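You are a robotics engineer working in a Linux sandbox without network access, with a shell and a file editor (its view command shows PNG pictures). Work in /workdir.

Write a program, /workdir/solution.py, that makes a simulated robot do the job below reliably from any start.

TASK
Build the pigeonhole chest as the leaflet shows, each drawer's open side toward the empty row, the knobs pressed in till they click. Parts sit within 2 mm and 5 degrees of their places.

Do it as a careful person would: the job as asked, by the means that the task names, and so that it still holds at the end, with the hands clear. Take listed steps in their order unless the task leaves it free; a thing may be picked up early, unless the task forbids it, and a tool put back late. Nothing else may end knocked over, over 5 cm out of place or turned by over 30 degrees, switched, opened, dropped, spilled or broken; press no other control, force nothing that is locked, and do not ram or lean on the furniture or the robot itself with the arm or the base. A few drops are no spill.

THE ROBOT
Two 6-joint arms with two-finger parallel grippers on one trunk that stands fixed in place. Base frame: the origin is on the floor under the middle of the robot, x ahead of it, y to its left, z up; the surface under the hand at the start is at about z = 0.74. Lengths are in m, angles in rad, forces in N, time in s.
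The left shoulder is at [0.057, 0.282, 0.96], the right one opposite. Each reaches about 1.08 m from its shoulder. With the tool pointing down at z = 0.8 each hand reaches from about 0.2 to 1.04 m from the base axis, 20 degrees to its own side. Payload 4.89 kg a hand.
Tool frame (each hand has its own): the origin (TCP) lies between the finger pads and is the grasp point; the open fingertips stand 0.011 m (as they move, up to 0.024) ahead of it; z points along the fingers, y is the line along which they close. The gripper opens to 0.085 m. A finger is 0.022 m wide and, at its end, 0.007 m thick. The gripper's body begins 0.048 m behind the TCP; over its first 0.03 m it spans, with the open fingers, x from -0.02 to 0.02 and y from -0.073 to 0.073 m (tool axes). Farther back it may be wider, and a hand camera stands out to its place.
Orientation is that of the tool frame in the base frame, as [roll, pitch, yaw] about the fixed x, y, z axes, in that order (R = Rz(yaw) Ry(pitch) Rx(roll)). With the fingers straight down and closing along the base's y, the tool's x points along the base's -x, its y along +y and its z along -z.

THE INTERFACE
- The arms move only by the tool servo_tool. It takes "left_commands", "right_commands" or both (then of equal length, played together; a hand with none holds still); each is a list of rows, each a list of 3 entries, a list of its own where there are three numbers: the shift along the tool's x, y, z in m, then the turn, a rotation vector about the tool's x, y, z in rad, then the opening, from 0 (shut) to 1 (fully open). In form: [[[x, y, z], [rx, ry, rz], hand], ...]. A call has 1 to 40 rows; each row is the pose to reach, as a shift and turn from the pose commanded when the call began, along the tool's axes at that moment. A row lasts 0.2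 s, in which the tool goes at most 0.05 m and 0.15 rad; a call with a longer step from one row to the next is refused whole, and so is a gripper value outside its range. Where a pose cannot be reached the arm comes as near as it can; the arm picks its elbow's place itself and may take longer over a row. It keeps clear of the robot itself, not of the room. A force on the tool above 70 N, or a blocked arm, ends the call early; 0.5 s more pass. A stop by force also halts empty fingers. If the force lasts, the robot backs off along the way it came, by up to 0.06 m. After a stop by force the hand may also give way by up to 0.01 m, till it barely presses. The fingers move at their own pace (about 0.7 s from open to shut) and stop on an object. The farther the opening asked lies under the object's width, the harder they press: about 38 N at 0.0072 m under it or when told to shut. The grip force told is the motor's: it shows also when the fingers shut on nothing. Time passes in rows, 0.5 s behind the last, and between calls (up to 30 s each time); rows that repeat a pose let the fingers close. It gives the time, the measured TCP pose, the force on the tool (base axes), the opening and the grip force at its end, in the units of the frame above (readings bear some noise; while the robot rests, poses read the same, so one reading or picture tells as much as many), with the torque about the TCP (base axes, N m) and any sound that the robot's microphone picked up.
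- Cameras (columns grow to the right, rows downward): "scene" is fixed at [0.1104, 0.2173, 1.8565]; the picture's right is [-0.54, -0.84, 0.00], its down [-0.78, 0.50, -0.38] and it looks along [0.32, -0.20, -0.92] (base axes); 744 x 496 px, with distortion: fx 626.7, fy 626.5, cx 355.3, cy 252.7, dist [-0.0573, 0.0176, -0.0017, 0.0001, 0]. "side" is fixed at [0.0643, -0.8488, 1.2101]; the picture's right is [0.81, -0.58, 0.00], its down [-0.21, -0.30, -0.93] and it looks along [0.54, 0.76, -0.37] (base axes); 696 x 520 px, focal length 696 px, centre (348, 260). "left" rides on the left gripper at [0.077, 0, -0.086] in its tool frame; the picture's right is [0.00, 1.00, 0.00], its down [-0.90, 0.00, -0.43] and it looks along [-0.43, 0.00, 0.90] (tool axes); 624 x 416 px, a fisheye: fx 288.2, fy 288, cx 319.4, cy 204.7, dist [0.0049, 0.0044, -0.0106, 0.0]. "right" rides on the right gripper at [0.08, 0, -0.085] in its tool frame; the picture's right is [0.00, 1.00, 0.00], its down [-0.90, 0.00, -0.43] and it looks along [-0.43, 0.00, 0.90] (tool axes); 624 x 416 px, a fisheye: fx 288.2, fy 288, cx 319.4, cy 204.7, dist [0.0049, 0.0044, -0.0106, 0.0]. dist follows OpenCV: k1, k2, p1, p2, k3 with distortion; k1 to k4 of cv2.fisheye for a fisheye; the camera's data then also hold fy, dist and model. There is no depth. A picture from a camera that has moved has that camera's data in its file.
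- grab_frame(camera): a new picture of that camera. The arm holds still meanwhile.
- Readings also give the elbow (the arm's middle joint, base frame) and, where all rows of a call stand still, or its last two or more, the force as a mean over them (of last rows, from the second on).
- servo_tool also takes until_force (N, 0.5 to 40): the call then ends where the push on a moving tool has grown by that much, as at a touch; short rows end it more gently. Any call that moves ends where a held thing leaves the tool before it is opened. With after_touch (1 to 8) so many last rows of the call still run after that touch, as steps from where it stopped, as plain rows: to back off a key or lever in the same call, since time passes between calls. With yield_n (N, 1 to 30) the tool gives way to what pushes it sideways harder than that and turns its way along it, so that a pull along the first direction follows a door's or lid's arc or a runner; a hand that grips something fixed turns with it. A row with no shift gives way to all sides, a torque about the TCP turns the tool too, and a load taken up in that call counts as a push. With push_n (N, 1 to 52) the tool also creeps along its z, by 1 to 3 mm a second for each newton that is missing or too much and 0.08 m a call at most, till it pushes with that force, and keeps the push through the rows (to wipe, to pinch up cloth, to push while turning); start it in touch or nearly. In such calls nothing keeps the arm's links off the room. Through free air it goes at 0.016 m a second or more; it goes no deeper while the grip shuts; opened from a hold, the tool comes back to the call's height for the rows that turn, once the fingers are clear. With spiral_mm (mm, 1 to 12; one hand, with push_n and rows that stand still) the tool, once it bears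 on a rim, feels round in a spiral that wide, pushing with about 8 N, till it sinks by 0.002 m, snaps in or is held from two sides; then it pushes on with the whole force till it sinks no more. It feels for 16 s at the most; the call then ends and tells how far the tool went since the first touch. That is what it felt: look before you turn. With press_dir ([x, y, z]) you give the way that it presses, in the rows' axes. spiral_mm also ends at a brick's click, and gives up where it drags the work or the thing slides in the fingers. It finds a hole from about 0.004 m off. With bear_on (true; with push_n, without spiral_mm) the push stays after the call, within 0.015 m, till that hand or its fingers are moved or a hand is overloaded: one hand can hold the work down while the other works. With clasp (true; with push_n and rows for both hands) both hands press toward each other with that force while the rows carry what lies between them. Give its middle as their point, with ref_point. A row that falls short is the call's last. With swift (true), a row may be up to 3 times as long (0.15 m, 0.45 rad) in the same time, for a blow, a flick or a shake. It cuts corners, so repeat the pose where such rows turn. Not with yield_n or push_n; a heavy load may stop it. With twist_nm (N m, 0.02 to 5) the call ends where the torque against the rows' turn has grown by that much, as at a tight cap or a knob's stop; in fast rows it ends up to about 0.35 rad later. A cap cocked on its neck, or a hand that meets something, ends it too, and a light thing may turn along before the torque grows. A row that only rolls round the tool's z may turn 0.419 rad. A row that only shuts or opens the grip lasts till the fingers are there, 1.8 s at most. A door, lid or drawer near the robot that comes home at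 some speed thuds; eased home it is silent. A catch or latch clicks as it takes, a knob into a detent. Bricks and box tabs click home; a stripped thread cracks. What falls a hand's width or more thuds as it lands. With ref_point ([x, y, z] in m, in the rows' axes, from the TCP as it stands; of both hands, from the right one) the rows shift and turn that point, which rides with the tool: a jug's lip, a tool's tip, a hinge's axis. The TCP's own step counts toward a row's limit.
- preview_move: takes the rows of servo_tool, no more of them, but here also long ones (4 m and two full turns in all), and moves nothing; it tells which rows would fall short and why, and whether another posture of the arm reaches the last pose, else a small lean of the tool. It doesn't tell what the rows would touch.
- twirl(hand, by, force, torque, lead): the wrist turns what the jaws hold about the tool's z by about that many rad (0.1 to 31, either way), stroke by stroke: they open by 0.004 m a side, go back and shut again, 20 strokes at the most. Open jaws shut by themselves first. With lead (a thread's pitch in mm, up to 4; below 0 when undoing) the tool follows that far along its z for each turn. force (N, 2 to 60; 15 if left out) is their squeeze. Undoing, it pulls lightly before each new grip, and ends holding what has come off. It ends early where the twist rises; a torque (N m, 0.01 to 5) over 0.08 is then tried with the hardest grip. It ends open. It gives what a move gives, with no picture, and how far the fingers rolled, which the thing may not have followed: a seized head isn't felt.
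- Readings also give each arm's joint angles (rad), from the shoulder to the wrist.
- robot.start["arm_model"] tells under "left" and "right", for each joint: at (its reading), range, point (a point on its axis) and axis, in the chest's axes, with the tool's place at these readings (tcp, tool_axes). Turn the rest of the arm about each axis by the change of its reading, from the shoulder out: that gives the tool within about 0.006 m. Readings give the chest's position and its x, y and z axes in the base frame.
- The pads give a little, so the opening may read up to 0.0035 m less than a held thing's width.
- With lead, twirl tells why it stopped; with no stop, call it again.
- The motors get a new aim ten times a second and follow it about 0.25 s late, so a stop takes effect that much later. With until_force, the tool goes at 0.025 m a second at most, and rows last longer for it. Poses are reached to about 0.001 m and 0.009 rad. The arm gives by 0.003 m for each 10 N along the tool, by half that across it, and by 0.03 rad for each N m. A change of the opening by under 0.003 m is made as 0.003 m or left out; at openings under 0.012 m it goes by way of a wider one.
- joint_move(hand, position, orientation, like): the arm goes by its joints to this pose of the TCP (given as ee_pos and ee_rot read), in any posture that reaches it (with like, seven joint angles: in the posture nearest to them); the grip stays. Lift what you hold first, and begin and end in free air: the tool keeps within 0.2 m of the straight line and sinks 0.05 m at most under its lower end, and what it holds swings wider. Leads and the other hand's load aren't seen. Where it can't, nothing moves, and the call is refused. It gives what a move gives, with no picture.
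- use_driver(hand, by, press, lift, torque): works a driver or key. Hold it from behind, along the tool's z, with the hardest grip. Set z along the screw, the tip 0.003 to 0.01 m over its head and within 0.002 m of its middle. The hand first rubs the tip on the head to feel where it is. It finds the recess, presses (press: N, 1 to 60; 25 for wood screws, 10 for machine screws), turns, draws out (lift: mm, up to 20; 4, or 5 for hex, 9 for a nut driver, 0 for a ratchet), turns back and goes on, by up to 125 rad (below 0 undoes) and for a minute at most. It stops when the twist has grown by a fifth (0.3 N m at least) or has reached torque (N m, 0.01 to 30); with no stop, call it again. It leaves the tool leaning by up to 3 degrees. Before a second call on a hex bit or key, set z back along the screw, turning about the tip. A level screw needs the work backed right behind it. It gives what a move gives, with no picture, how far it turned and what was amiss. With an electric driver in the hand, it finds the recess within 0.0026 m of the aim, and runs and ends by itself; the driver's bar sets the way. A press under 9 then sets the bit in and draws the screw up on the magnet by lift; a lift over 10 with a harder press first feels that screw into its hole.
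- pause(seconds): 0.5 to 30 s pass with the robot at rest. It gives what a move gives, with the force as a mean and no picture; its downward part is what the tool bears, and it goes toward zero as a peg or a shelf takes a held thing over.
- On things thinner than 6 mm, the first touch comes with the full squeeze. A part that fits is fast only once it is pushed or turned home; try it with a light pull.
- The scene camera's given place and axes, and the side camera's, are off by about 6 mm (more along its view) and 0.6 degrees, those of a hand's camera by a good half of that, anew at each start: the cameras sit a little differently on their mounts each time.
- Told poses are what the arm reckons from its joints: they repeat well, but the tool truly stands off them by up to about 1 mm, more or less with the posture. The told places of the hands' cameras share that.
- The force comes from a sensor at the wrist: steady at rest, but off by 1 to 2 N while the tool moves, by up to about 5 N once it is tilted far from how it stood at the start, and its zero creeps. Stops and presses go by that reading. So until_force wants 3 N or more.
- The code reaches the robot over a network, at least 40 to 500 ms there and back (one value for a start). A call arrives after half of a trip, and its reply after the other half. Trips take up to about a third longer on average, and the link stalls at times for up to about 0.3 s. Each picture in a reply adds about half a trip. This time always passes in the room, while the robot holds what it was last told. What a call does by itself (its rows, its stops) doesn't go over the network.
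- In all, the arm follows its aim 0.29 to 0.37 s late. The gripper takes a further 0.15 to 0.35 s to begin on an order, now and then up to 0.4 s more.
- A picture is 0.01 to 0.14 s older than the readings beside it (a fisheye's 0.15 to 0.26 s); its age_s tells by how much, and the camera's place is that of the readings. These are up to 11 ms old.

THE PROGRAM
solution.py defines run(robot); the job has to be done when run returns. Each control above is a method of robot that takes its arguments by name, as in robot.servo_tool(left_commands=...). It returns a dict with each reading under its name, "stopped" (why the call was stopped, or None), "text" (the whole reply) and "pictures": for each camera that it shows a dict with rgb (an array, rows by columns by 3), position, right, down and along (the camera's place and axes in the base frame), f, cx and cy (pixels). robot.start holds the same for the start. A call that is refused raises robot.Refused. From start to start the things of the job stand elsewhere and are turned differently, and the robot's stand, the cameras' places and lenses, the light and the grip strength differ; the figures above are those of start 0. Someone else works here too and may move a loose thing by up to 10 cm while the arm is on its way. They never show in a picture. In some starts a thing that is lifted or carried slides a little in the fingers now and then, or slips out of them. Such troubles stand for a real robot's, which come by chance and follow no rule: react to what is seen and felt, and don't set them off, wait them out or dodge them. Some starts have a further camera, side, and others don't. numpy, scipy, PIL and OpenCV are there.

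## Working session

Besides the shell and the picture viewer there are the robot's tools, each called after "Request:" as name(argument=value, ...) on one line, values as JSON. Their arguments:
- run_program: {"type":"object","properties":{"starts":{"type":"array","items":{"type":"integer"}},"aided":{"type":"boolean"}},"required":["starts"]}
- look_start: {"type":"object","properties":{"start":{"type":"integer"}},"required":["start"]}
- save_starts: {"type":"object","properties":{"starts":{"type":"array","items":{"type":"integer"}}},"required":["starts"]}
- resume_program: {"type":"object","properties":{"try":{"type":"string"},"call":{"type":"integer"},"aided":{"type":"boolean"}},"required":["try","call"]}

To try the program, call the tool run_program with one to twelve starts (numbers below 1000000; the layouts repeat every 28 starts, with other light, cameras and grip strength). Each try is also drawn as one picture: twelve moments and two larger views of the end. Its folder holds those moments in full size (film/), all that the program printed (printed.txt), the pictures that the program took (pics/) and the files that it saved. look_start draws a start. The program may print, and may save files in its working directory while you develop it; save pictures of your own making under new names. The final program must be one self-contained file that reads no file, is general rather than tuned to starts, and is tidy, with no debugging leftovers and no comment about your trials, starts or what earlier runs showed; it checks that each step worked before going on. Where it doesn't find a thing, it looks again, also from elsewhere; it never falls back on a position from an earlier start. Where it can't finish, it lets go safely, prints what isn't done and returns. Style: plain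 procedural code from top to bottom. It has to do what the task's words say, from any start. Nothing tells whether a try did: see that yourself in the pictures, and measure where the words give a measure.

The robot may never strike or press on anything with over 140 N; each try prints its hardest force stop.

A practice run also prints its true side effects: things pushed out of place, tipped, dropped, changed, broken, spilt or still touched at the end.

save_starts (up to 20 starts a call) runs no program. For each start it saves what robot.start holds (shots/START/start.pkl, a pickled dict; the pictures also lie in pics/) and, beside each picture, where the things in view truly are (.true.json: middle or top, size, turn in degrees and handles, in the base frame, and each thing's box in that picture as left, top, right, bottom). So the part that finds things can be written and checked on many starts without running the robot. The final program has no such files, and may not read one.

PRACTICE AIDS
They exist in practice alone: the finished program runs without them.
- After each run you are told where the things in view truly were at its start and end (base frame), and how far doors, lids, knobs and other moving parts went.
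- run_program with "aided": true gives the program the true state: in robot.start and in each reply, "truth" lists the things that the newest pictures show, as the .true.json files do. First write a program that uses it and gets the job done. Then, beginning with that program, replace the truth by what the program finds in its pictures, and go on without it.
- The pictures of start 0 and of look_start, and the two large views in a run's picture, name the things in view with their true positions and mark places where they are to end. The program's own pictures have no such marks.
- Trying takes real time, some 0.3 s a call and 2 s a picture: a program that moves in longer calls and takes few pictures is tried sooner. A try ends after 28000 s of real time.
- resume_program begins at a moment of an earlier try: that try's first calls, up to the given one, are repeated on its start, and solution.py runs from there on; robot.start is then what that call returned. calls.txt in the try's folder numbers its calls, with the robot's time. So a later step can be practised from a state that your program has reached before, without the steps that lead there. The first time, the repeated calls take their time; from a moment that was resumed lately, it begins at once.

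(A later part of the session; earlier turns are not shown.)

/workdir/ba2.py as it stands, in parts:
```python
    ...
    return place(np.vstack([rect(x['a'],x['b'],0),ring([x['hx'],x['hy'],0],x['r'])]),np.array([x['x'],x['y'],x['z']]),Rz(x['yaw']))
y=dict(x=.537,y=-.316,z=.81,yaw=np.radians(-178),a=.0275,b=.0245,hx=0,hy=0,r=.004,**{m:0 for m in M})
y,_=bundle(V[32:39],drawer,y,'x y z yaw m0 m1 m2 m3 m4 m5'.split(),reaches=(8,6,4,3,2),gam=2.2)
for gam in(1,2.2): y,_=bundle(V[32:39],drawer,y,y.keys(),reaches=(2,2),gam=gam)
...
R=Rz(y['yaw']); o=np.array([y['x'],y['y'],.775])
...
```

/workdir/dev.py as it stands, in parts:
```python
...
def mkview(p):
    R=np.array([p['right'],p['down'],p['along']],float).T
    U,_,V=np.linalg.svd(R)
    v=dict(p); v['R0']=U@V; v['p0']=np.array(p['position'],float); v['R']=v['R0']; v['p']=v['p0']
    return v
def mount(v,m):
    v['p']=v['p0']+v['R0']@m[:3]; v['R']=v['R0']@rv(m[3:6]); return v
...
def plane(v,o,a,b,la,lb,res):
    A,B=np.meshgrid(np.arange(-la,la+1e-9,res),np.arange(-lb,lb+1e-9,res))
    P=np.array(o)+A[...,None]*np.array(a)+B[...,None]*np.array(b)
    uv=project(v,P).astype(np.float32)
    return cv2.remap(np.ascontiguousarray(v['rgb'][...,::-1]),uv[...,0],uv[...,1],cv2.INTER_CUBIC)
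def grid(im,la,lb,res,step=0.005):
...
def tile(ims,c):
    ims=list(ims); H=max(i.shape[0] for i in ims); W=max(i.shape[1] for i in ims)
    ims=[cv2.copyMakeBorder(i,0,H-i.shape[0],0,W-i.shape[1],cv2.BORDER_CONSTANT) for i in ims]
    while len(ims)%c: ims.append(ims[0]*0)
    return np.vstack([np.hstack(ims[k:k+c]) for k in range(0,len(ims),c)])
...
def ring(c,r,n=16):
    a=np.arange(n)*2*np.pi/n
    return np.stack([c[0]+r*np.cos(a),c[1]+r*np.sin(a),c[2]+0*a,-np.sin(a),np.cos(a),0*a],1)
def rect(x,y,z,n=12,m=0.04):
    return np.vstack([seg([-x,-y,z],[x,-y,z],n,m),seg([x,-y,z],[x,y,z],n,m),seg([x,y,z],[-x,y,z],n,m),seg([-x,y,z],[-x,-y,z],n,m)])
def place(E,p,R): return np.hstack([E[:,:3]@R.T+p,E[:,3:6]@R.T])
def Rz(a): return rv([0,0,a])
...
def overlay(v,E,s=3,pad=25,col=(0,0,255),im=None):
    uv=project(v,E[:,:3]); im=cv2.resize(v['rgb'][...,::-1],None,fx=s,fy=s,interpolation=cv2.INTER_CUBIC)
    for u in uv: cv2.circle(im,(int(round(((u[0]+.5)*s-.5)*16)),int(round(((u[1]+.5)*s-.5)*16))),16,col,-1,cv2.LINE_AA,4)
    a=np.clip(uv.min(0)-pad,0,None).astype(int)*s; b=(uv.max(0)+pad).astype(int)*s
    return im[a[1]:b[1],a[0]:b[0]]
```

View /workdir/v/a.png

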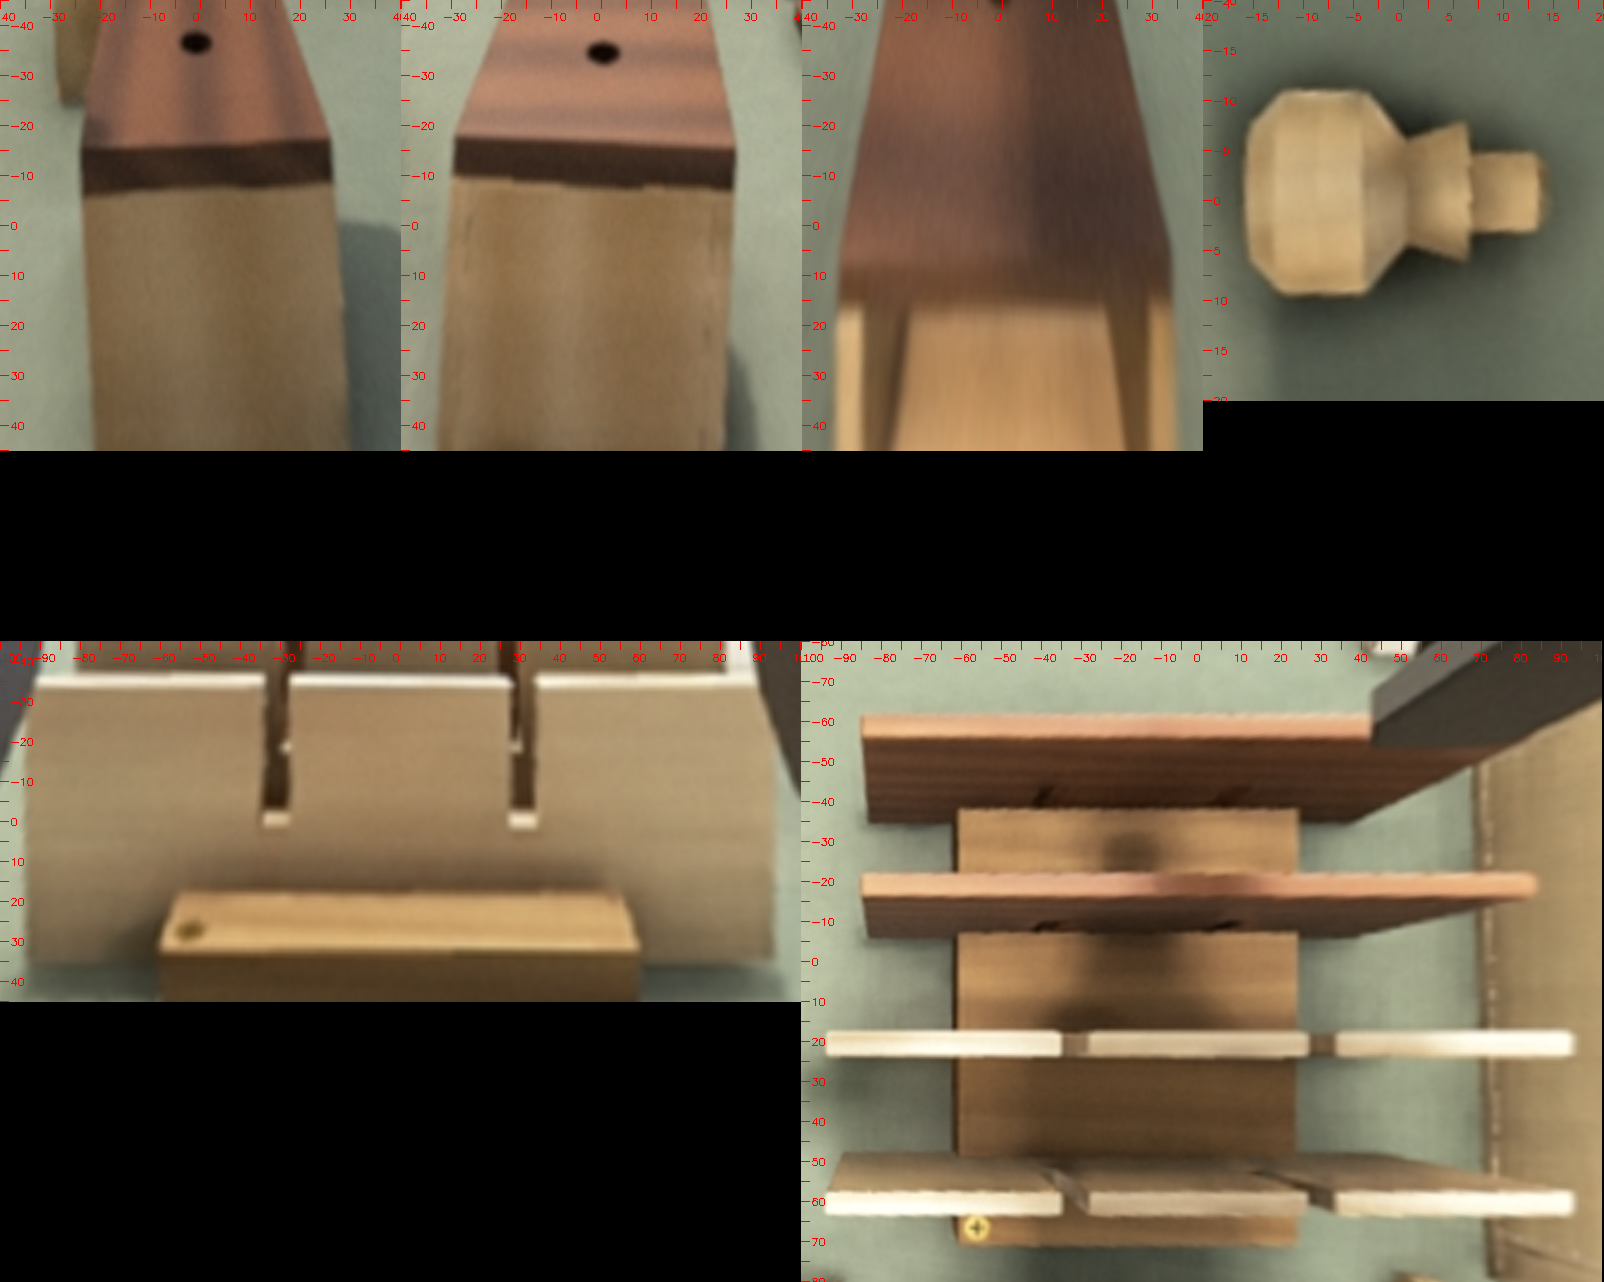

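```bash
cd /workdir; cat > ba3.py <<'E'
from dev import *
S=pickle.load(open('runs/006_start0/shots.pkl','rb'))
V=[mkview(s[2]) for s in S]
def drawer(x,v):
    return place(np.vstack([rect(x['a'],x['b'],0),ring([x['hx'],x['hy'],0],x['r'])]),np.array([x['x'],x['y'],x['z']]),Rz(x['yaw']))
y=dict(x=.537,y=-.316,z=.81,yaw=np.radians(-178),a=.0275,b=.0245,hx=0,hy=0,r=.004)
cv2.imwrite('v/a.png',tile([overlay(v,drawer(y,v),2) for v in V[32:39]],4))
E
python3 ba3.py
```

```text
(no output)
```

View /workdir/v/a.png

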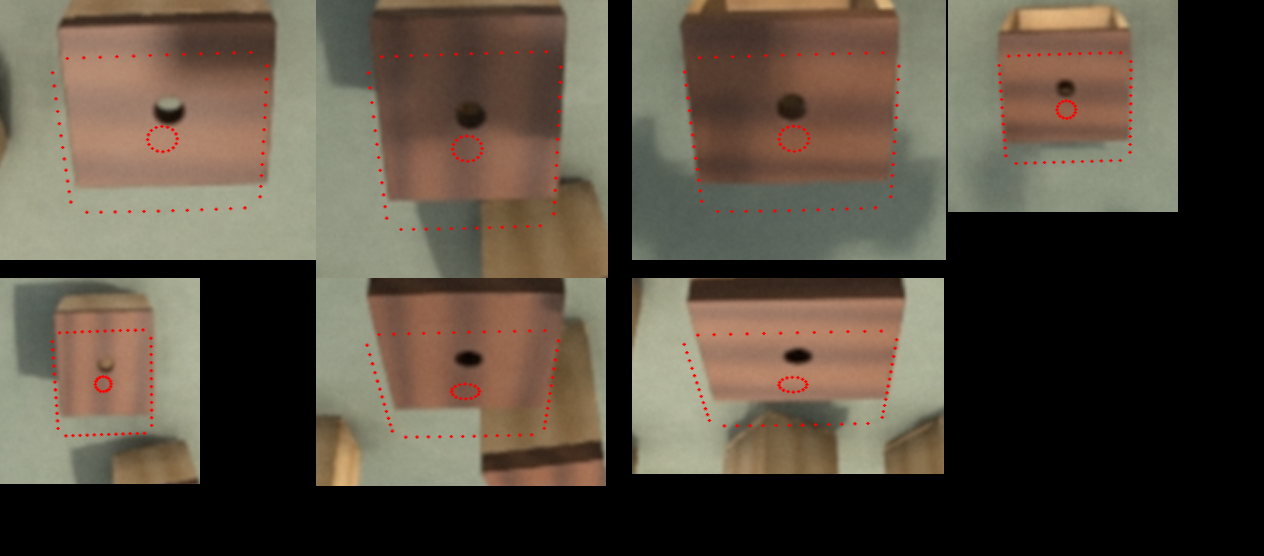

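```bash
cd /workdir; sed -i 's/y=dict(x=.537,y=-.316,z=.81,yaw=np.radians(-178),a=.0275,b=.0245,hx=0,hy=0,r=.004,\*\*{m:0 for m in M})/y=dict(x=.536,y=-.316,z=.81,yaw=np.radians(-178),a=.0275,b=.0245,hx=0,hy=0,r=.004,**{m:0 for m in M}); y["m1"]=.009/; s/(8,6,4,3,2)/(4,4,3,2)/' ba2.py
cat >> ba2.py <<'E'
ims=[]
for i,a,n in((37,R[:,1],R[:,0]*.0275),(38,R[:,0],R[:,1]*.0245),(34,R[:,0],-R[:,1]*.0245),(32,R[:,0],R[:,1]*.0245)):
    ims.append(grid(plane(V[i],o+n,a,[0,0,-1],.04,.045,.0002),.04,.045,.0002))
# gripper, seen by the right camera
g=[]
for i in (22,26,28,30):
    mount(V[i],np.array([y[m] for m in M]))
    g.append(grid(plane(V[i],[.5,.1,1.16],[1,0,0],[0,0,-1],.1,.1,.0005),.1,.1,.0005,.01))
cv2.imwrite('v/a.png',tile([tile(ims,4),tile(g,4)],1))
E
python3 ba2.py; python3 - <<'E'
import json,glob
for i in range(28):
    th={}
    for f in glob.glob(f'/workdir/shots/{i}/pics/*.true.json'):
        for t in json.load(open(f))['things']:
            if t['tilt'] not in (0,90): th[tuple(t['centre'])]=(t['name'],t['tilt'])
    if th: print(i,th)
E
```

```text
med [0.12, 0.12] [75, 71]
gd=94.84(0.06) gp=27.95(0.03) gw=6.54(0.07) x2=618.49(0.04) y2=79.19(0.03) yaw2=-1544.81(0.41)
med [0.11, 0.15] [71, 72]
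gd=94.94(0.06) gp=27.97(0.03) gw=6.79(0.07) x2=618.54(0.04) y2=79.20(0.03) yaw2=-1544.45(0.43)
med [0.26, 0.3, 0.2, 0.23, 0.27, 0.14, 0.21] [58, 36, 36, 53, 60, 51, 64]
x=535.89(0.02) y=-315.46(0.03) z=808.63(0.12) yaw=-3120.70(6.92) m0=0.20(0.48) m1=6.85(0.14) m2=4.06(0.14) m3=-3.36(0.60) m4=-4.04(2.93) m5=2.46(5.91)
med [0.23, 0.24, 0.19, 0.18, 0.3, 0.24, 0.2] [64, 55, 56, 63, 61, 57, 64]
x=535.90(0.02) y=-315.51(0.03) z=808.71(0.11) yaw=-3110.51(6.52) a=27.54(0.08) b=24.53(0.08) hx=-0.03(0.05) hy=0.00(0.05) r=3.85(0.03) m0=-0.49(0.45) m1=7.18(0.21) m2=3.49(0.43) m3=-2.29(1.06) m4=0.06(2.76) m5=-4.60(5.59)
med [0.24, 0.21, 0.21, 0.16, 0.29, 0.17, 0.18] [58, 36, 36, 53, 60, 51, 64]
x=535.86(0.03) y=-315.47(0.03) z=808.63(0.11) yaw=-3124.36(6.79) a=27.81(0.09) b=24.69(0.08) hx=-0.01(0.05) hy=-0.09(0.05) r=4.22(0.03) m0=0.45(0.48) m1=6.39(0.22) m2=2.51(0.48) m3=-6.01(1.09) m4=-5.49(2.86) m5=5.18(5.76)
med [0.3, 0.22, 0.57] [68, 64, 77]
x=439.55(0.05) y=-298.27(0.06) z=748.32(0.15) yaw=-1571.18(0.53) a=108.75(0.10) b=9.15(0.05) h1=76.64(0.10) h2=-74.91(0.14) r=3.08(0.04)
med [0.23, 0.2, 0.69] [50, 62, 65]
x=439.60(0.05) y=-298.34(0.07) z=748.44(0.16) yaw=-1570.78(0.59) a=108.70(0.12) b=8.95(0.05) h1=76.57(0.12) h2=-75.00(0.14) r=3.67(0.04)
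4 {(0.417, 0.305, 0.753): ('maple knob', 109)}
13 {(0.621, 0.212, 0.756): ('maple knob', 89)}
19 {(0.428, 0.219, 0.749): ('maple knob', 73)}
25 {(0.728, 0.253, 0.748): ('maple knob', 74)}
```

View /workdir/v/a.png

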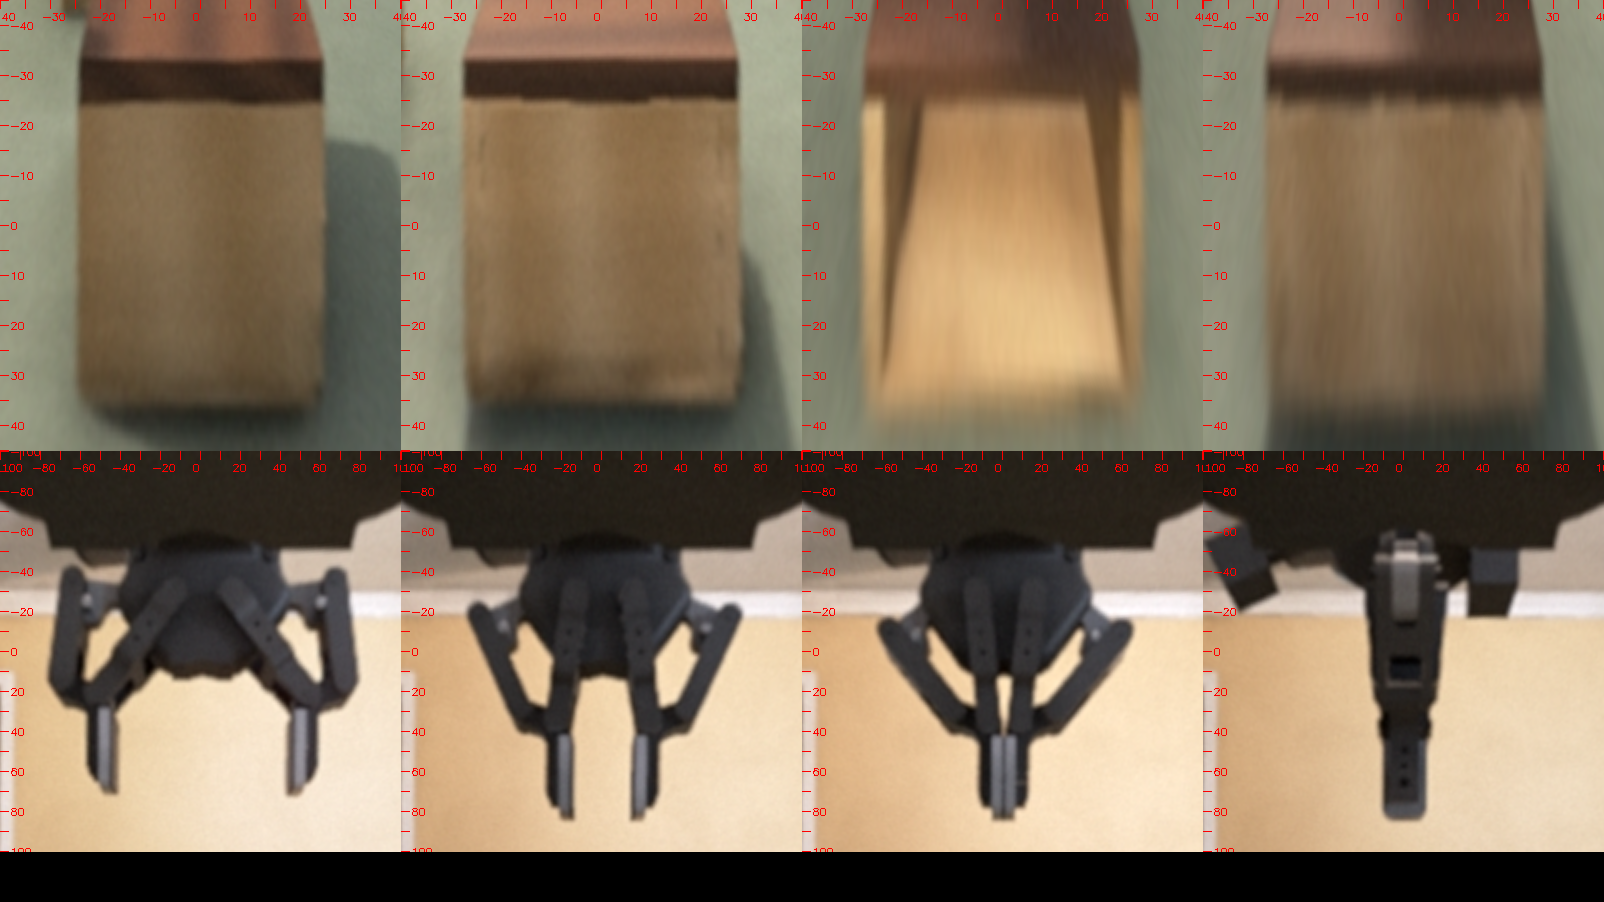

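```bash
cd /workdir; cat > solution.py <<'E'
import numpy as np, pickle, time
from scipy.spatial.transform import Rotation as Rot
def Rz(a): return Rot.from_euler('z',a).as_matrix()
def Ry(a): return Rot.from_euler('y',a).as_matrix()
DOWN=np.diag([-1.,1,-1])
def run(robot):
    st={'r':robot.start}
    def pose(h):
        r=st['r']; return np.array(r[h+'_ee_pos']),Rot.from_euler('xyz',r[h+'_ee_rot']).as_matrix()
    cmd={h:pose(h) for h in ('left','right')}
    def rep(tag,p,R,h='left'):
        p1,R1=pose(h); r=st['r']
        print(tag,np.round((p1-p)*1000,1),np.round(Rot.from_matrix(R1@R.T).as_rotvec()*1e3,1),r['stopped'],r['time_s'],r[h+'_joint angles'],r[h+'_wrist_force'])
    def path(h,pts,g=1.0,**k):
        p0,R0=cmd[h]
        rows=[[list(R0.T@(np.array(p)-p0)),list(Rot.from_matrix(R0.T@R).as_rotvec()),g] for p,R in pts]
        st['r']=robot.servo_tool(**{h+'_commands':rows},**k); cmd[h]=(np.array(pts[-1][0]),pts[-1][1])
    def move(h,p,R,g=1.0,hold=0,step=0.04,**k):
        p0,R0=cmd[h]; p=np.array(p)
        w=Rot.from_matrix(R0.T@R).as_rotvec()
        N=int(max(np.linalg.norm(p-p0)/step,np.linalg.norm(w)/0.12))+1
        path(h,[(p0+(p-p0)*min(i+1,N)/N,R0@Rot.from_rotvec(w*min(i+1,N)/N).as_matrix()) for i in range(N+hold)],g,**k)
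    p=np.array([0.6,0.06,0.92]); R=DOWN
    move('left',p,R); rep('arrive',p,R)
    for i in range(3):
        st['r']=robot.pause(seconds=0.5); rep('pause',p,R)
        c=robot.grab_frame(camera='left')['pictures']['left']; print('   cam',c['position'],c['age_s'])
    for i in range(8):
        p1,R1=pose('left'); path('left',[(cmd['left'][0]+p-p1,R@R1.T@cmd['left'][1])]); rep('corr',p,R)
    for i in range(8):
        q=p+np.array([1,1,0])*0.0002*i; Q=Rz(0.001*i)@R
        path('left',[(q+[.004,.004,.004],Rz(.03)@Ry(.03)@Q),(q+[.004,.004,.004],Rz(.03)@Ry(.03)@Q),(q,Q),(q,Q)]); rep('kick',q,Q)
    for i in range(10):
        q=p+np.array([0,0,-1])*0.001*(i+1)
        path('left',[(q,R)]); rep('down',q,R)
    for i in range(4):
        move('left',p,R); rep('up',p,R)
        q=p-[0,0,0.01+0.0003*i]; move('left',q,R,step=.002,until_force=4); rep('guard',q,R)
    for i in range(6):
        q=p+np.array([1,1,0])*0.0002*i; Q=Rz(0.001*i)@R
        path('left',[(q,Q)],yield_n=20); rep('yield',q,Q)
    # touch the table
    move('left',[0.6,0.50,0.92],R,0.); move('left',[0.6,0.5,0.775],R,0.,hold=2); rep('above',np.array([.6,.5,.764]),R)
    q=np.array([.6,.5,.764])
    move('left',[0.6,0.5,0.755],R,0.,step=.001,until_force=3); rep('touch',q,R); print(st['r']['text'])
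    st['r']=robot.pause(seconds=0.5); rep('pause',q,R)
    for i in range(3):
        st['r']=robot.servo_tool(left_commands=[[[0,0,0.001],[0,0,0],0]]*2); rep('push1',q,R)
    for i in range(6):
        st['r']=robot.servo_tool(left_commands=[[[0,0,-0.001],[0,0,0],0]]*2); rep('back1',q,R)
    st['r']=robot.servo_tool(left_commands=[[[0,0,0.002*(i+1)],[0,0,0],0] for i in range(8)],until_force=3); rep('touch2',q,R)
    st['r']=robot.servo_tool(left_commands=[[[0,0,-0.005],[0,0,0],0]]*2); rep('back5',q,R)
    st['r']=robot.servo_tool(left_commands=[[[0,0,0],[0,0,0],0]]*10,push_n=4); rep('push',q,R); print(st['r']['text'][:300])
    st['r']=robot.servo_tool(left_commands=[[[0,0,-0.005],[0,0,0],0]]*2); rep('back5',q,R)
    st['r']=robot.servo_tool(left_commands=[[[0,0,0],[0,0,0],0]]*2,push_n=8,spiral_mm=2); rep('spiral',q,R); print(st['r']['text'], st['r'].keys())
    st['r']=robot.servo_tool(left_commands=[[[0,0,-0.03],[0,0,0],0]]*2); rep('back30',q,R)
E
```

```text
(no output)
```

Request:
run_program(starts=[0])

```text
start 0: the program ran to its end; ended at 108 s after 66 calls; force stops 0; side effects: none; picture: runs/007_start0/film.png
truly, at the start (base frame, m): pigeonhole case middle [0.596, 0.06, 0.782], turned -89.0 degrees; slotted shelf middle [0.56, 0.32, 0.781], turned -90.0 degrees; slotted shelf middle [0.6, 0.32, 0.781], turned -90.0 degrees; slotted upright middle [0.64, 0.32, 0.781], turned -90.0 degrees; slotted upright middle [0.68, 0.32, 0.781], turned -90.0 degrees; small drawer middle [0.636, -0.28, 0.775], turned -167.0 degrees; small drawer middle [0.547, -0.129, 0.775], turned -122.0 degrees; small drawer middle [0.445, -0.122, 0.775], turned -35.0 degrees; small drawer middle [0.673, -0.124, 0.775], turned 108.0 degrees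; small drawer middle [0.537, -0.316, 0.775], turned -178.0 degrees; small drawer middle [0.717, -0.413, 0.775], turned 95.0 degrees; edge strip middle [0.45, 0.085, 0.745], turned -96.0 degrees; edge strip middle [0.441, -0.3, 0.745], turned -89.0 degrees; maple knob middle [0.384, 0.161, 0.75], turned -52.0 degrees; maple knob middle [0.509, 0.426, 0.75], turned -63.0 degrees; maple knob middle [0.396, 0.217, 0.75], turned -83.0 degrees
truly, at the end (base frame, m): pigeonhole case middle [0.596, 0.06, 0.782], turned -89.0 degrees; slotted shelf middle [0.56, 0.32, 0.781], turned -90.0 degrees; slotted shelf middle [0.6, 0.32, 0.781], turned -90.0 degrees; slotted upright middle [0.64, 0.32, 0.781], turned -90.0 degrees; slotted upright middle [0.68, 0.32, 0.781], turned -90.0 degrees; small drawer middle [0.636, -0.28, 0.775], turned -167.0 degrees; small drawer middle [0.547, -0.129, 0.775], turned -122.0 degrees; small drawer middle [0.445, -0.122, 0.775], turned -35.0 degrees; small drawer middle [0.673, -0.124, 0.775], turned 108.0 degrees; small drawer middle [0.537, -0.316, 0.775], turned -178.0 degrees; small drawer middle [0.717, -0.413, 0.775], turned 95.0 degrees; edge strip middle [0.45, 0.085, 0.745], turned -96.0 degrees; edge strip middle [0.441, -0.3, 0.745], turned -89.0 degrees; maple knob middle [0.384, 0.161, 0.75], turned -52.0 degrees; maple knob middle [0.509, 0.426, 0.75], turned -63.0 degrees; maple knob middle [0.396, 0.217, 0.75], turned -83.0 degrees
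ed by as much as was asked; the commanded pose now lies on the row's line, as far along as the tool got 83.4 [-0.396, 0.515, 0.0, 2.03, 2.543, 1.567, -0.391] [0.1, 0.2, 0.8]
back5 [-0.1  0.1  5. ] [-3.6 -0.   5.6] None 84.7 [-0.396, 0.503, 0.0, 2.028, 2.531, 1.567, -0.391] [0.6, 0.1, -0.1]
push [-0.1  0.1 -0.3] [-3.6 -0.   5.6] None 87.6 [-0.396, 0.515, 0.0, 2.03, 2.543, 1.569, -0.391] [-0.2, 0.0, 4.9]
time_s: 87.6
left_ee_pos: [0.5999, 0.5001, 0.7637]
left_ee_rot: [-3.138, 0.0, -3.136]
left_wrist_force: [-0.2, 0.0, 4.9]
left_mean force: [-0.02, 0.15, 2.92]
left_torque: [-0.03, 0.13, 0.01]
left_grip_width: 0.0
left_gripper_force: 28.7
left_joint angles: [-0.396, 0.515, 0.0, 2.03, 2.543, 1.569, -0.
back5 [0.2 0.1 2.8] [-3.6 -0.   5.6] None 88.9 [-0.396, 0.508, 0.0, 2.03, 2.536, 1.567, -0.391] [0.3, -0.2, -0.2]
spiral [-0.1  0.9 -0.4] [ -6.6   0.1 -17.6] None 106.6 [-0.4, 0.515, 0.0, 2.028, 2.541, 1.564, -0.417] [-4.1, -4.1, 10.7]
time_s: 106.6
left_ee_pos: [0.5999, 0.5009, 0.7636]
left_ee_rot: [-3.135, 0.0, 3.124]
left_wrist_force: [-4.1, -4.1, 10.7]
left_mean force: [0.55, -0.3, 7.79]
left_torque: [-0.12, 0.18, 0.03]
left_grip_width: 0.0
left_gripper_force: 28.1
left_joint angles: [-0.4, 0.515, 0.0, 2.028, 2.541, 1.564, -0.417]
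left_elbow: [0.256, 0.4948, 1.3301]
right_ee_pos: [0.5691, -0.1743, 1.0125]
right_ee_rot: [3.14, -0.002, -3.142]
right_wrist_force: [0.1, 0.1, -0.2]
right_mean force: [0.21, -0.13, -0.08]
right_torque: [-0.01, 0.02, -0.01]
right_grip_width: 0.0851
right_gripper_force: 0.0
right_joint angles: [0.209, 0.185, 0.0, 1.707, 1.89, 1.569, 0.209]
right_elbow: [0.135, -0.3971, 1.378]
left joints allow a turn about the tool's z of: [2.618, -3.316]
the left tool went since the first touch: [-0.0001, 0.0007, 0.0]
chest position: [-0.0004, -0.0002, 0.9599]
chest axes: [[1.0, 0.0, 0.0003], [0.0, 1.0, 0.0003], [-0.0003, -0.0003, 1.0]] dict_keys(['stopped', 'text', 'time_s', 'left_ee_pos', 'left_ee_rot', 'left_wrist_force', 'left_mean force', 'left_torque', 'left_grip_width', 'left_gripper_force', 'left_joint angles', 'left_elbow', 'right_ee_pos', 'right_ee_rot', 'right_wrist_force', 'right_mean force', 'right_torque', 'right_grip_width', 'right_gripper_force', 'right_joint angles', 'right_elbow', "left joints allow a turn about the tool's z of", 'the left tool went since the first touch', 'chest position', 'chest axes', 'pictures'])
back30 [ 0.5  2.1 26.1] [ 0.4 -5.  -0.4] None 107.9 [-0.398, 0.459, 0.0, 2.021, 2.485, 1.569, -0.4] [0.1, 0.3, -0.5]
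```

```bash
cd /workdir; cat runs/007*/printed.txt | grep -v -E '^(right_|chest|left_elbow|left_grip|left_joint|left_ee)' | cut -c1-330
```

```text
arrive [-0.3 -0.3 -0.3] [1.6 2.  1.6] None 2.5 [0.38, 0.456, 0.0, 1.592, 2.046, 1.573, 0.382] [-0.5, 0.2, 0.2]
pause [-0.1  0.  -0.3] [-0.6 -0.   1.6] None 3.7 [0.38, 0.456, 0.0, 1.593, 2.049, 1.571, 0.38] [-0.5, 0.5, 0.1]
   cam [0.5226 0.0598 1.0057] 0.2
pause [-0.1  0.  -0.3] [-0.6 -0.   1.6] None 5.2 [0.38, 0.456, 0.0, 1.593, 2.049, 1.571, 0.38] [-0.2, 0.6, 0.2]
   cam [0.5226 0.0598 1.0057] 0.184
pause [-0.1  0.  -0.3] [-0.6 -0.   1.6] None 6.8 [0.38, 0.456, 0.0, 1.593, 2.049, 1.571, 0.38] [-0.3, 0.5, 0.1]
   cam [0.5226 0.0598 1.0057] 0.197
corr [0.  0.  0.6] [-0.6 -0.   1.6] None 8.2 [0.38, 0.454, 0.0, 1.592, 2.046, 1.571, 0.38] [-0.1, 0.7, -0.2]
corr [ 0.   0.  -0.5] [-0.6 -0.   1.6] None 9.3 [0.38, 0.456, 0.0, 1.593, 2.049, 1.571, 0.38] [0.0, 0.4, -0.3]
corr [ 0.   0.  -0.5] [-0.6  0.  -6.6] None 10.5 [0.38, 0.456, 0.0, 1.593, 2.049, 1.571, 0.372] [0.1, 0.2, -0.3]
corr [-0.1  0.1  0.6] [0.6 0.  2.6] None 11.6 [0.38, 0.454, 0.0, 1.592, 2.046, 1.571, 0.382] [0.3, 0.0, -0.1]
corr [-0.1  0.1  0.5] [0.6 0.  2.6] None 12.7 [0.38, 0.454, 0.0, 1.592, 2.046, 1.571, 0.38] [0.4, 0.3, 0.0]
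corr [ 0.5 -0.5 -0.3] [0.6 0.  2.6] None 13.8 [0.38, 0.457, 0.0, 1.59, 2.047, 1.571, 0.382] [-0.1, 0.5, -0.1]
corr [-0.2 -0.1 -0.4] [-0.4  0.  -6.6] None 14.8 [0.38, 0.456, 0.0, 1.593, 2.047, 1.571, 0.372] [0.2, 0.2, -0.2]
corr [-0.1  0.1  0.7] [-0.6 -0.   1.6] None 15.9 [0.38, 0.454, 0.0, 1.592, 2.046, 1.571, 0.382] [-0.1, 0.2, -0.3]
kick [-0.4  0.1  0.3] [-0.6 -2.  -3.6] None 17.6 [0.38, 0.452, 0.0, 1.595, 2.051, 1.571, 0.377] [0.3, 0.5, 0.4]
kick [ 0.2 -0.3  0.3] [-1.6  2.   2.6] None 19.3 [0.379, 0.456, 0.0, 1.59, 2.046, 1.569, 0.384] [0.7, 0.1, 0.0]
kick [-0.5  0.1  0.1] [-1.6 -2.  -2.6] None 21.1 [0.379, 0.454, 0.0, 1.595, 2.051, 1.569, 0.379] [1.0, 0.5, -0.2]
kick [ 0.2  0.3 -0.1] [ 3.6  2.  -1.4] None 22.8 [0.379, 0.457, 0.0, 1.588, 2.042, 1.573, 0.38] [0.4, 0.3, -0.3]
kick [-0.4  0.  -0.1] [ 3.6  0.  -3.4] None 24.5 [0.38, 0.456, 0.0, 1.592, 2.046, 1.574, 0.38] [0.6, -0.1, 0.4]
kick [-0.5 -0.3  0. ] [ 3.6  0.  -3.4] None 26.1 [0.379, 0.456, 0.0, 1.592, 2.046, 1.574, 0.382] [0.4, 0.1, 0.0]
kick [-0.1 -0.3  0.2] [ 0.6 -2.   4.6] None 27.8 [0.379, 0.456, 0.0, 1.592, 2.047, 1.573, 0.387] [0.3, 0.4, 0.2]
kick [-0.3 -0.5  0.3] [ 4.6  2.  -0.4] None 29.6 [0.379, 0.457, 0.0, 1.587, 2.04, 1.574, 0.386] [0.0, -0.1, 0.2]
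down [ 0.3 -0.5  0.5] [ 5.6  2.  -1.6] None 30.7 [0.382, 0.457, 0.0, 1.588, 2.044, 1.574, 0.38] [0.3, 0.1, -0.4]
down [ 0.2 -0.7  0.3] [ 3.6  2.  -1.6] None 31.8 [0.382, 0.459, 0.0, 1.59, 2.046, 1.574, 0.38] [0.5, 0.5, -0.1]
down [ 0.2 -0.8  0.3] [ 3.6  2.  -1.6] None 32.9 [0.382, 0.461, 0.0, 1.592, 2.049, 1.574, 0.38] [0.0, 0.6, -0.1]
down [0.6 0.2 0.2] [ 3.6  2.  -1.6] None 34.0 [0.38, 0.461, 0.0, 1.592, 2.051, 1.574, 0.379] [0.0, 0.3, 0.1]
down [0.7 0.2 0.4] [ 3.6  2.  -1.6] None 35.1 [0.38, 0.463, 0.0, 1.593, 2.053, 1.574, 0.379] [0.7, 0.1, 0.0]
down [0.4 0.2 0.2] [ 3.6  2.  -1.6] None 36.3 [0.38, 0.464, 0.0, 1.595, 2.056, 1.574, 0.379] [0.5, 0.4, 0.0]
down [0.6 0.4 0.1] [ 3.6  2.  -1.6] None 37.4 [0.38, 0.464, 0.0, 1.597, 2.058, 1.574, 0.379] [1.0, 0.6, -0.3]
down [0.7 0.1 0.2] [ 3.6  2.  -1.6] None 38.5 [0.38, 0.466, 0.0, 1.597, 2.059, 1.574, 0.379] [0.3, 0.6, -0.2]
down [0.6 0.  0. ] [ 3.6  2.  -1.6] None 39.5 [0.38, 0.468, 0.0, 1.599, 2.063, 1.574, 0.379] [0.4, 0.4, 0.1]
down [0.3 0.3 0.1] [ 3.6  2.  -1.6] None 40.7 [0.38, 0.468, 0.0, 1.6, 2.065, 1.574, 0.379] [0.6, 0.2, 0.1]
up [ 0.7  0.2 -0.4] [ 3.6  2.  -1.6] None 41.8 [0.38, 0.457, 0.0, 1.588, 2.044, 1.574, 0.379] [0.1, 0.3, -0.2]
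guard [0.8 0.  0.1] [ 5.6  2.  -1.6] None 43.9 [0.38, 0.468, 0.0, 1.599, 2.065, 1.574, 0.379] [0.4, 0.4, 0.0]
up [0.5 0.  0.1] [ 3.6  2.  -1.6] None 45.0 [0.38, 0.457, 0.0, 1.588, 2.042, 1.574, 0.379] [0.0, 0.3, -0.5]
guard [ 0.3 -0.1 -0.2] [ 5.6  2.  -1.6] None 47.1 [0.38, 0.469, 0.0, 1.6, 2.066, 1.574, 0.379] [0.0, 0.0, 0.0]
up [ 0.5  0.1 -0.1] [ 3.6  2.  -1.6] None 48.2 [0.38, 0.457, 0.0, 1.588, 2.044, 1.574, 0.379] [0.3, -0.2, -0.1]
guard [0.4 0.1 0.4] [ 3.6  2.  -1.6] None 50.3 [0.38, 0.468, 0.0, 1.6, 2.065, 1.574, 0.379] [0.1, 0.6, 0.2]
up [0.4 0.  0.5] [ 3.6  2.  -1.6] None 51.4 [0.38, 0.457, 0.0, 1.588, 2.042, 1.574, 0.379] [0.1, 0.0, 0.2]
guard [ 0.3 -0.1 -0.2] [ 5.6  2.  -1.6] None 53.5 [0.38, 0.469, 0.0, 1.6, 2.066, 1.574, 0.379] [0.4, 0.2, 0.5]
yield [ 0.3 -0.2  0. ] [ 3.6  2.  -1.6] None 54.5 [0.38, 0.457, 0.0, 1.588, 2.042, 1.574, 0.379] [0.2, 0.3, -0.2]
yield [ 0.1 -0.4 -0.1] [ 3.6  2.  -2.6] None 55.6 [0.38, 0.457, 0.0, 1.588, 2.042, 1.574, 0.379] [0.1, 0.2, -0.2]
yield [-0.1 -0.6 -0.1] [ 3.6  2.  -3.6] None 56.8 [0.38, 0.457, 0.0, 1.588, 2.042, 1.574, 0.379] [0.3, 0.3, -0.3]
yield [0.3 0.2 0. ] [ 3.6  2.  -4.6] None 57.9 [0.38, 0.457, 0.0, 1.588, 2.042, 1.574, 0.377] [0.7, 0.2, -0.1]
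yield [0.  0.  0.1] [3.6 2.  2.6] None 59.0 [0.38, 0.457, 0.0, 1.588, 2.042, 1.574, 0.386] [1.0, 0.1, -0.4]
yield [-0.2 -0.2  0.1] [3.6 2.  1.6] None 60.1 [0.38, 0.457, 0.0, 1.588, 2.042, 1.574, 0.386] [0.9, 0.2, -0.1]
above [ 0.1  0.2 11. ] [-3.6 -0.   5.6] None 65.3 [-0.396, 0.49, 0.0, 2.026, 2.513, 1.567, -0.393] [0.2, 0.4, 0.1]
touch [ 0.1  0.2 -0.1] [-3.6 -0.   5.6] stopped in row 14 (left hand): the force on the tool changed by as much as was asked; the commanded pose now lies on the row's line, as far along as the tool got 68.9 [-0.396, 0.515, 0.0, 2.03, 2.543, 1.567, -0.393] [0.8, 0.2, 0.4]
time_s: 68.9
left_wrist_force: [0.8, 0.2, 0.4]
left_torque: [-0.04, 0.09, 0.01]
left joints allow a turn about the tool's z of: [2.618, -3.316]
stopped in row 14 (left hand): the force on the tool changed by as much as was asked; the commanded pose now lies on the row's line, as far along as the tool got
pause [ 0.1  0.2 -0.1] [-3.6 -0.   5.6] None 70.2 [-0.396, 0.515, 0.0, 2.03, 2.543, 1.567, -0.393] [0.5, 0.0, 0.0]
push1 [ 0.1  0.2 -0.1] [-3.6 -0.   5.6] None 71.5 [-0.396, 0.515, 0.0, 2.03, 2.543, 1.567, -0.391] [0.2, 0.2, 2.6]
push1 [ 0.1  0.2 -0.2] [-3.6 -0.   5.6] None 72.8 [-0.396, 0.515, 0.0, 2.03, 2.543, 1.569, -0.391] [-0.4, 0.2, 5.0]
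push1 [ 0.1  0.2 -0.2] [-3.6 -0.   5.6] None 74.1 [-0.396, 0.515, 0.0, 2.03, 2.543, 1.569, -0.391] [-1.0, -0.6, 7.4]
back1 [ 0.1  0.2 -0.2] [-3.6 -0.   5.6] None 75.4 [-0.396, 0.515, 0.0, 2.03, 2.543, 1.569, -0.391] [-0.7, -0.1, 4.9]
back1 [ 0.1  0.2 -0.1] [-3.6 -0.   5.6] None 76.7 [-0.396, 0.515, 0.0, 2.03, 2.543, 1.567, -0.391] [0.3, -0.1, 2.5]
back1 [ 0.1  0.2 -0.1] [-3.6 -0.   5.6] None 78.0 [-0.396, 0.515, 0.0, 2.03, 2.543, 1.567, -0.393] [0.7, 0.2, -0.2]
back1 [0.  0.  0.9] [-3.6 -0.   5.6] None 79.3 [-0.396, 0.511, 0.0, 2.03, 2.539, 1.567, -0.393] [1.0, 0.4, -0.4]
back1 [0.2 0.1 1.9] [-3.6 -0.   5.6] None 80.6 [-0.396, 0.51, 0.0, 2.03, 2.538, 1.567, -0.391] [0.8, 0.2, -0.5]
back1 [0.  0.1 2.7] [-3.6 -0.   5.6] None 81.9 [-0.396, 0.508, 0.0, 2.03, 2.534, 1.567, -0.391] [0.6, -0.1, -0.6]
touch2 [ 0.   0.  -0.2] [-3.6 -0.   5.6] stopped in row 4 (left hand): the force on the tool changed by as much as was asked; the commanded pose now lies on the row's line, as far along as the tool got 83.4 [-0.396, 0.515, 0.0, 2.03, 2.543, 1.567, -0.391] [0.1, 0.2, 0.8]
back5 [-0.1  0.1  5. ] [-3.6 -0.   5.6] None 84.7 [-0.396, 0.503, 0.0, 2.028, 2.531, 1.567, -0.391] [0.6, 0.1, -0.1]
push [-0.1  0.1 -0.3] [-3.6 -0.   5.6] None 87.6 [-0.396, 0.515, 0.0, 2.03, 2.543, 1.569, -0.391] [-0.2, 0.0, 4.9]
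time_s: 87.6
left_wrist_force: [-0.2, 0.0, 4.9]
left_mean force: [-0.02, 0.15, 2.92]
left_torque: [-0.03, 0.13, 0.01]
back5 [0.2 0.1 2.8] [-3.6 -0.   5.6] None 88.9 [-0.396, 0.508, 0.0, 2.03, 2.536, 1.567, -0.391] [0.3, -0.2, -0.2]
spiral [-0.1  0.9 -0.4] [ -6.6   0.1 -17.6] None 106.6 [-0.4, 0.515, 0.0, 2.028, 2.541, 1.564, -0.417] [-4.1, -4.1, 10.7]
time_s: 106.6
left_wrist_force: [-4.1, -4.1, 10.7]
left_mean force: [0.55, -0.3, 7.79]
left_torque: [-0.12, 0.18, 0.03]
left joints allow a turn about the tool's z of: [2.618, -3.316]
the left tool went since the first touch: [-0.0001, 0.0007, 0.0]
back30 [ 0.5  2.1 26.1] [ 0.4 -5.  -0.4] None 107.9 [-0.398, 0.459, 0.0, 2.021, 2.485, 1.569, -0.4] [0.1, 0.3, -0.5]
```

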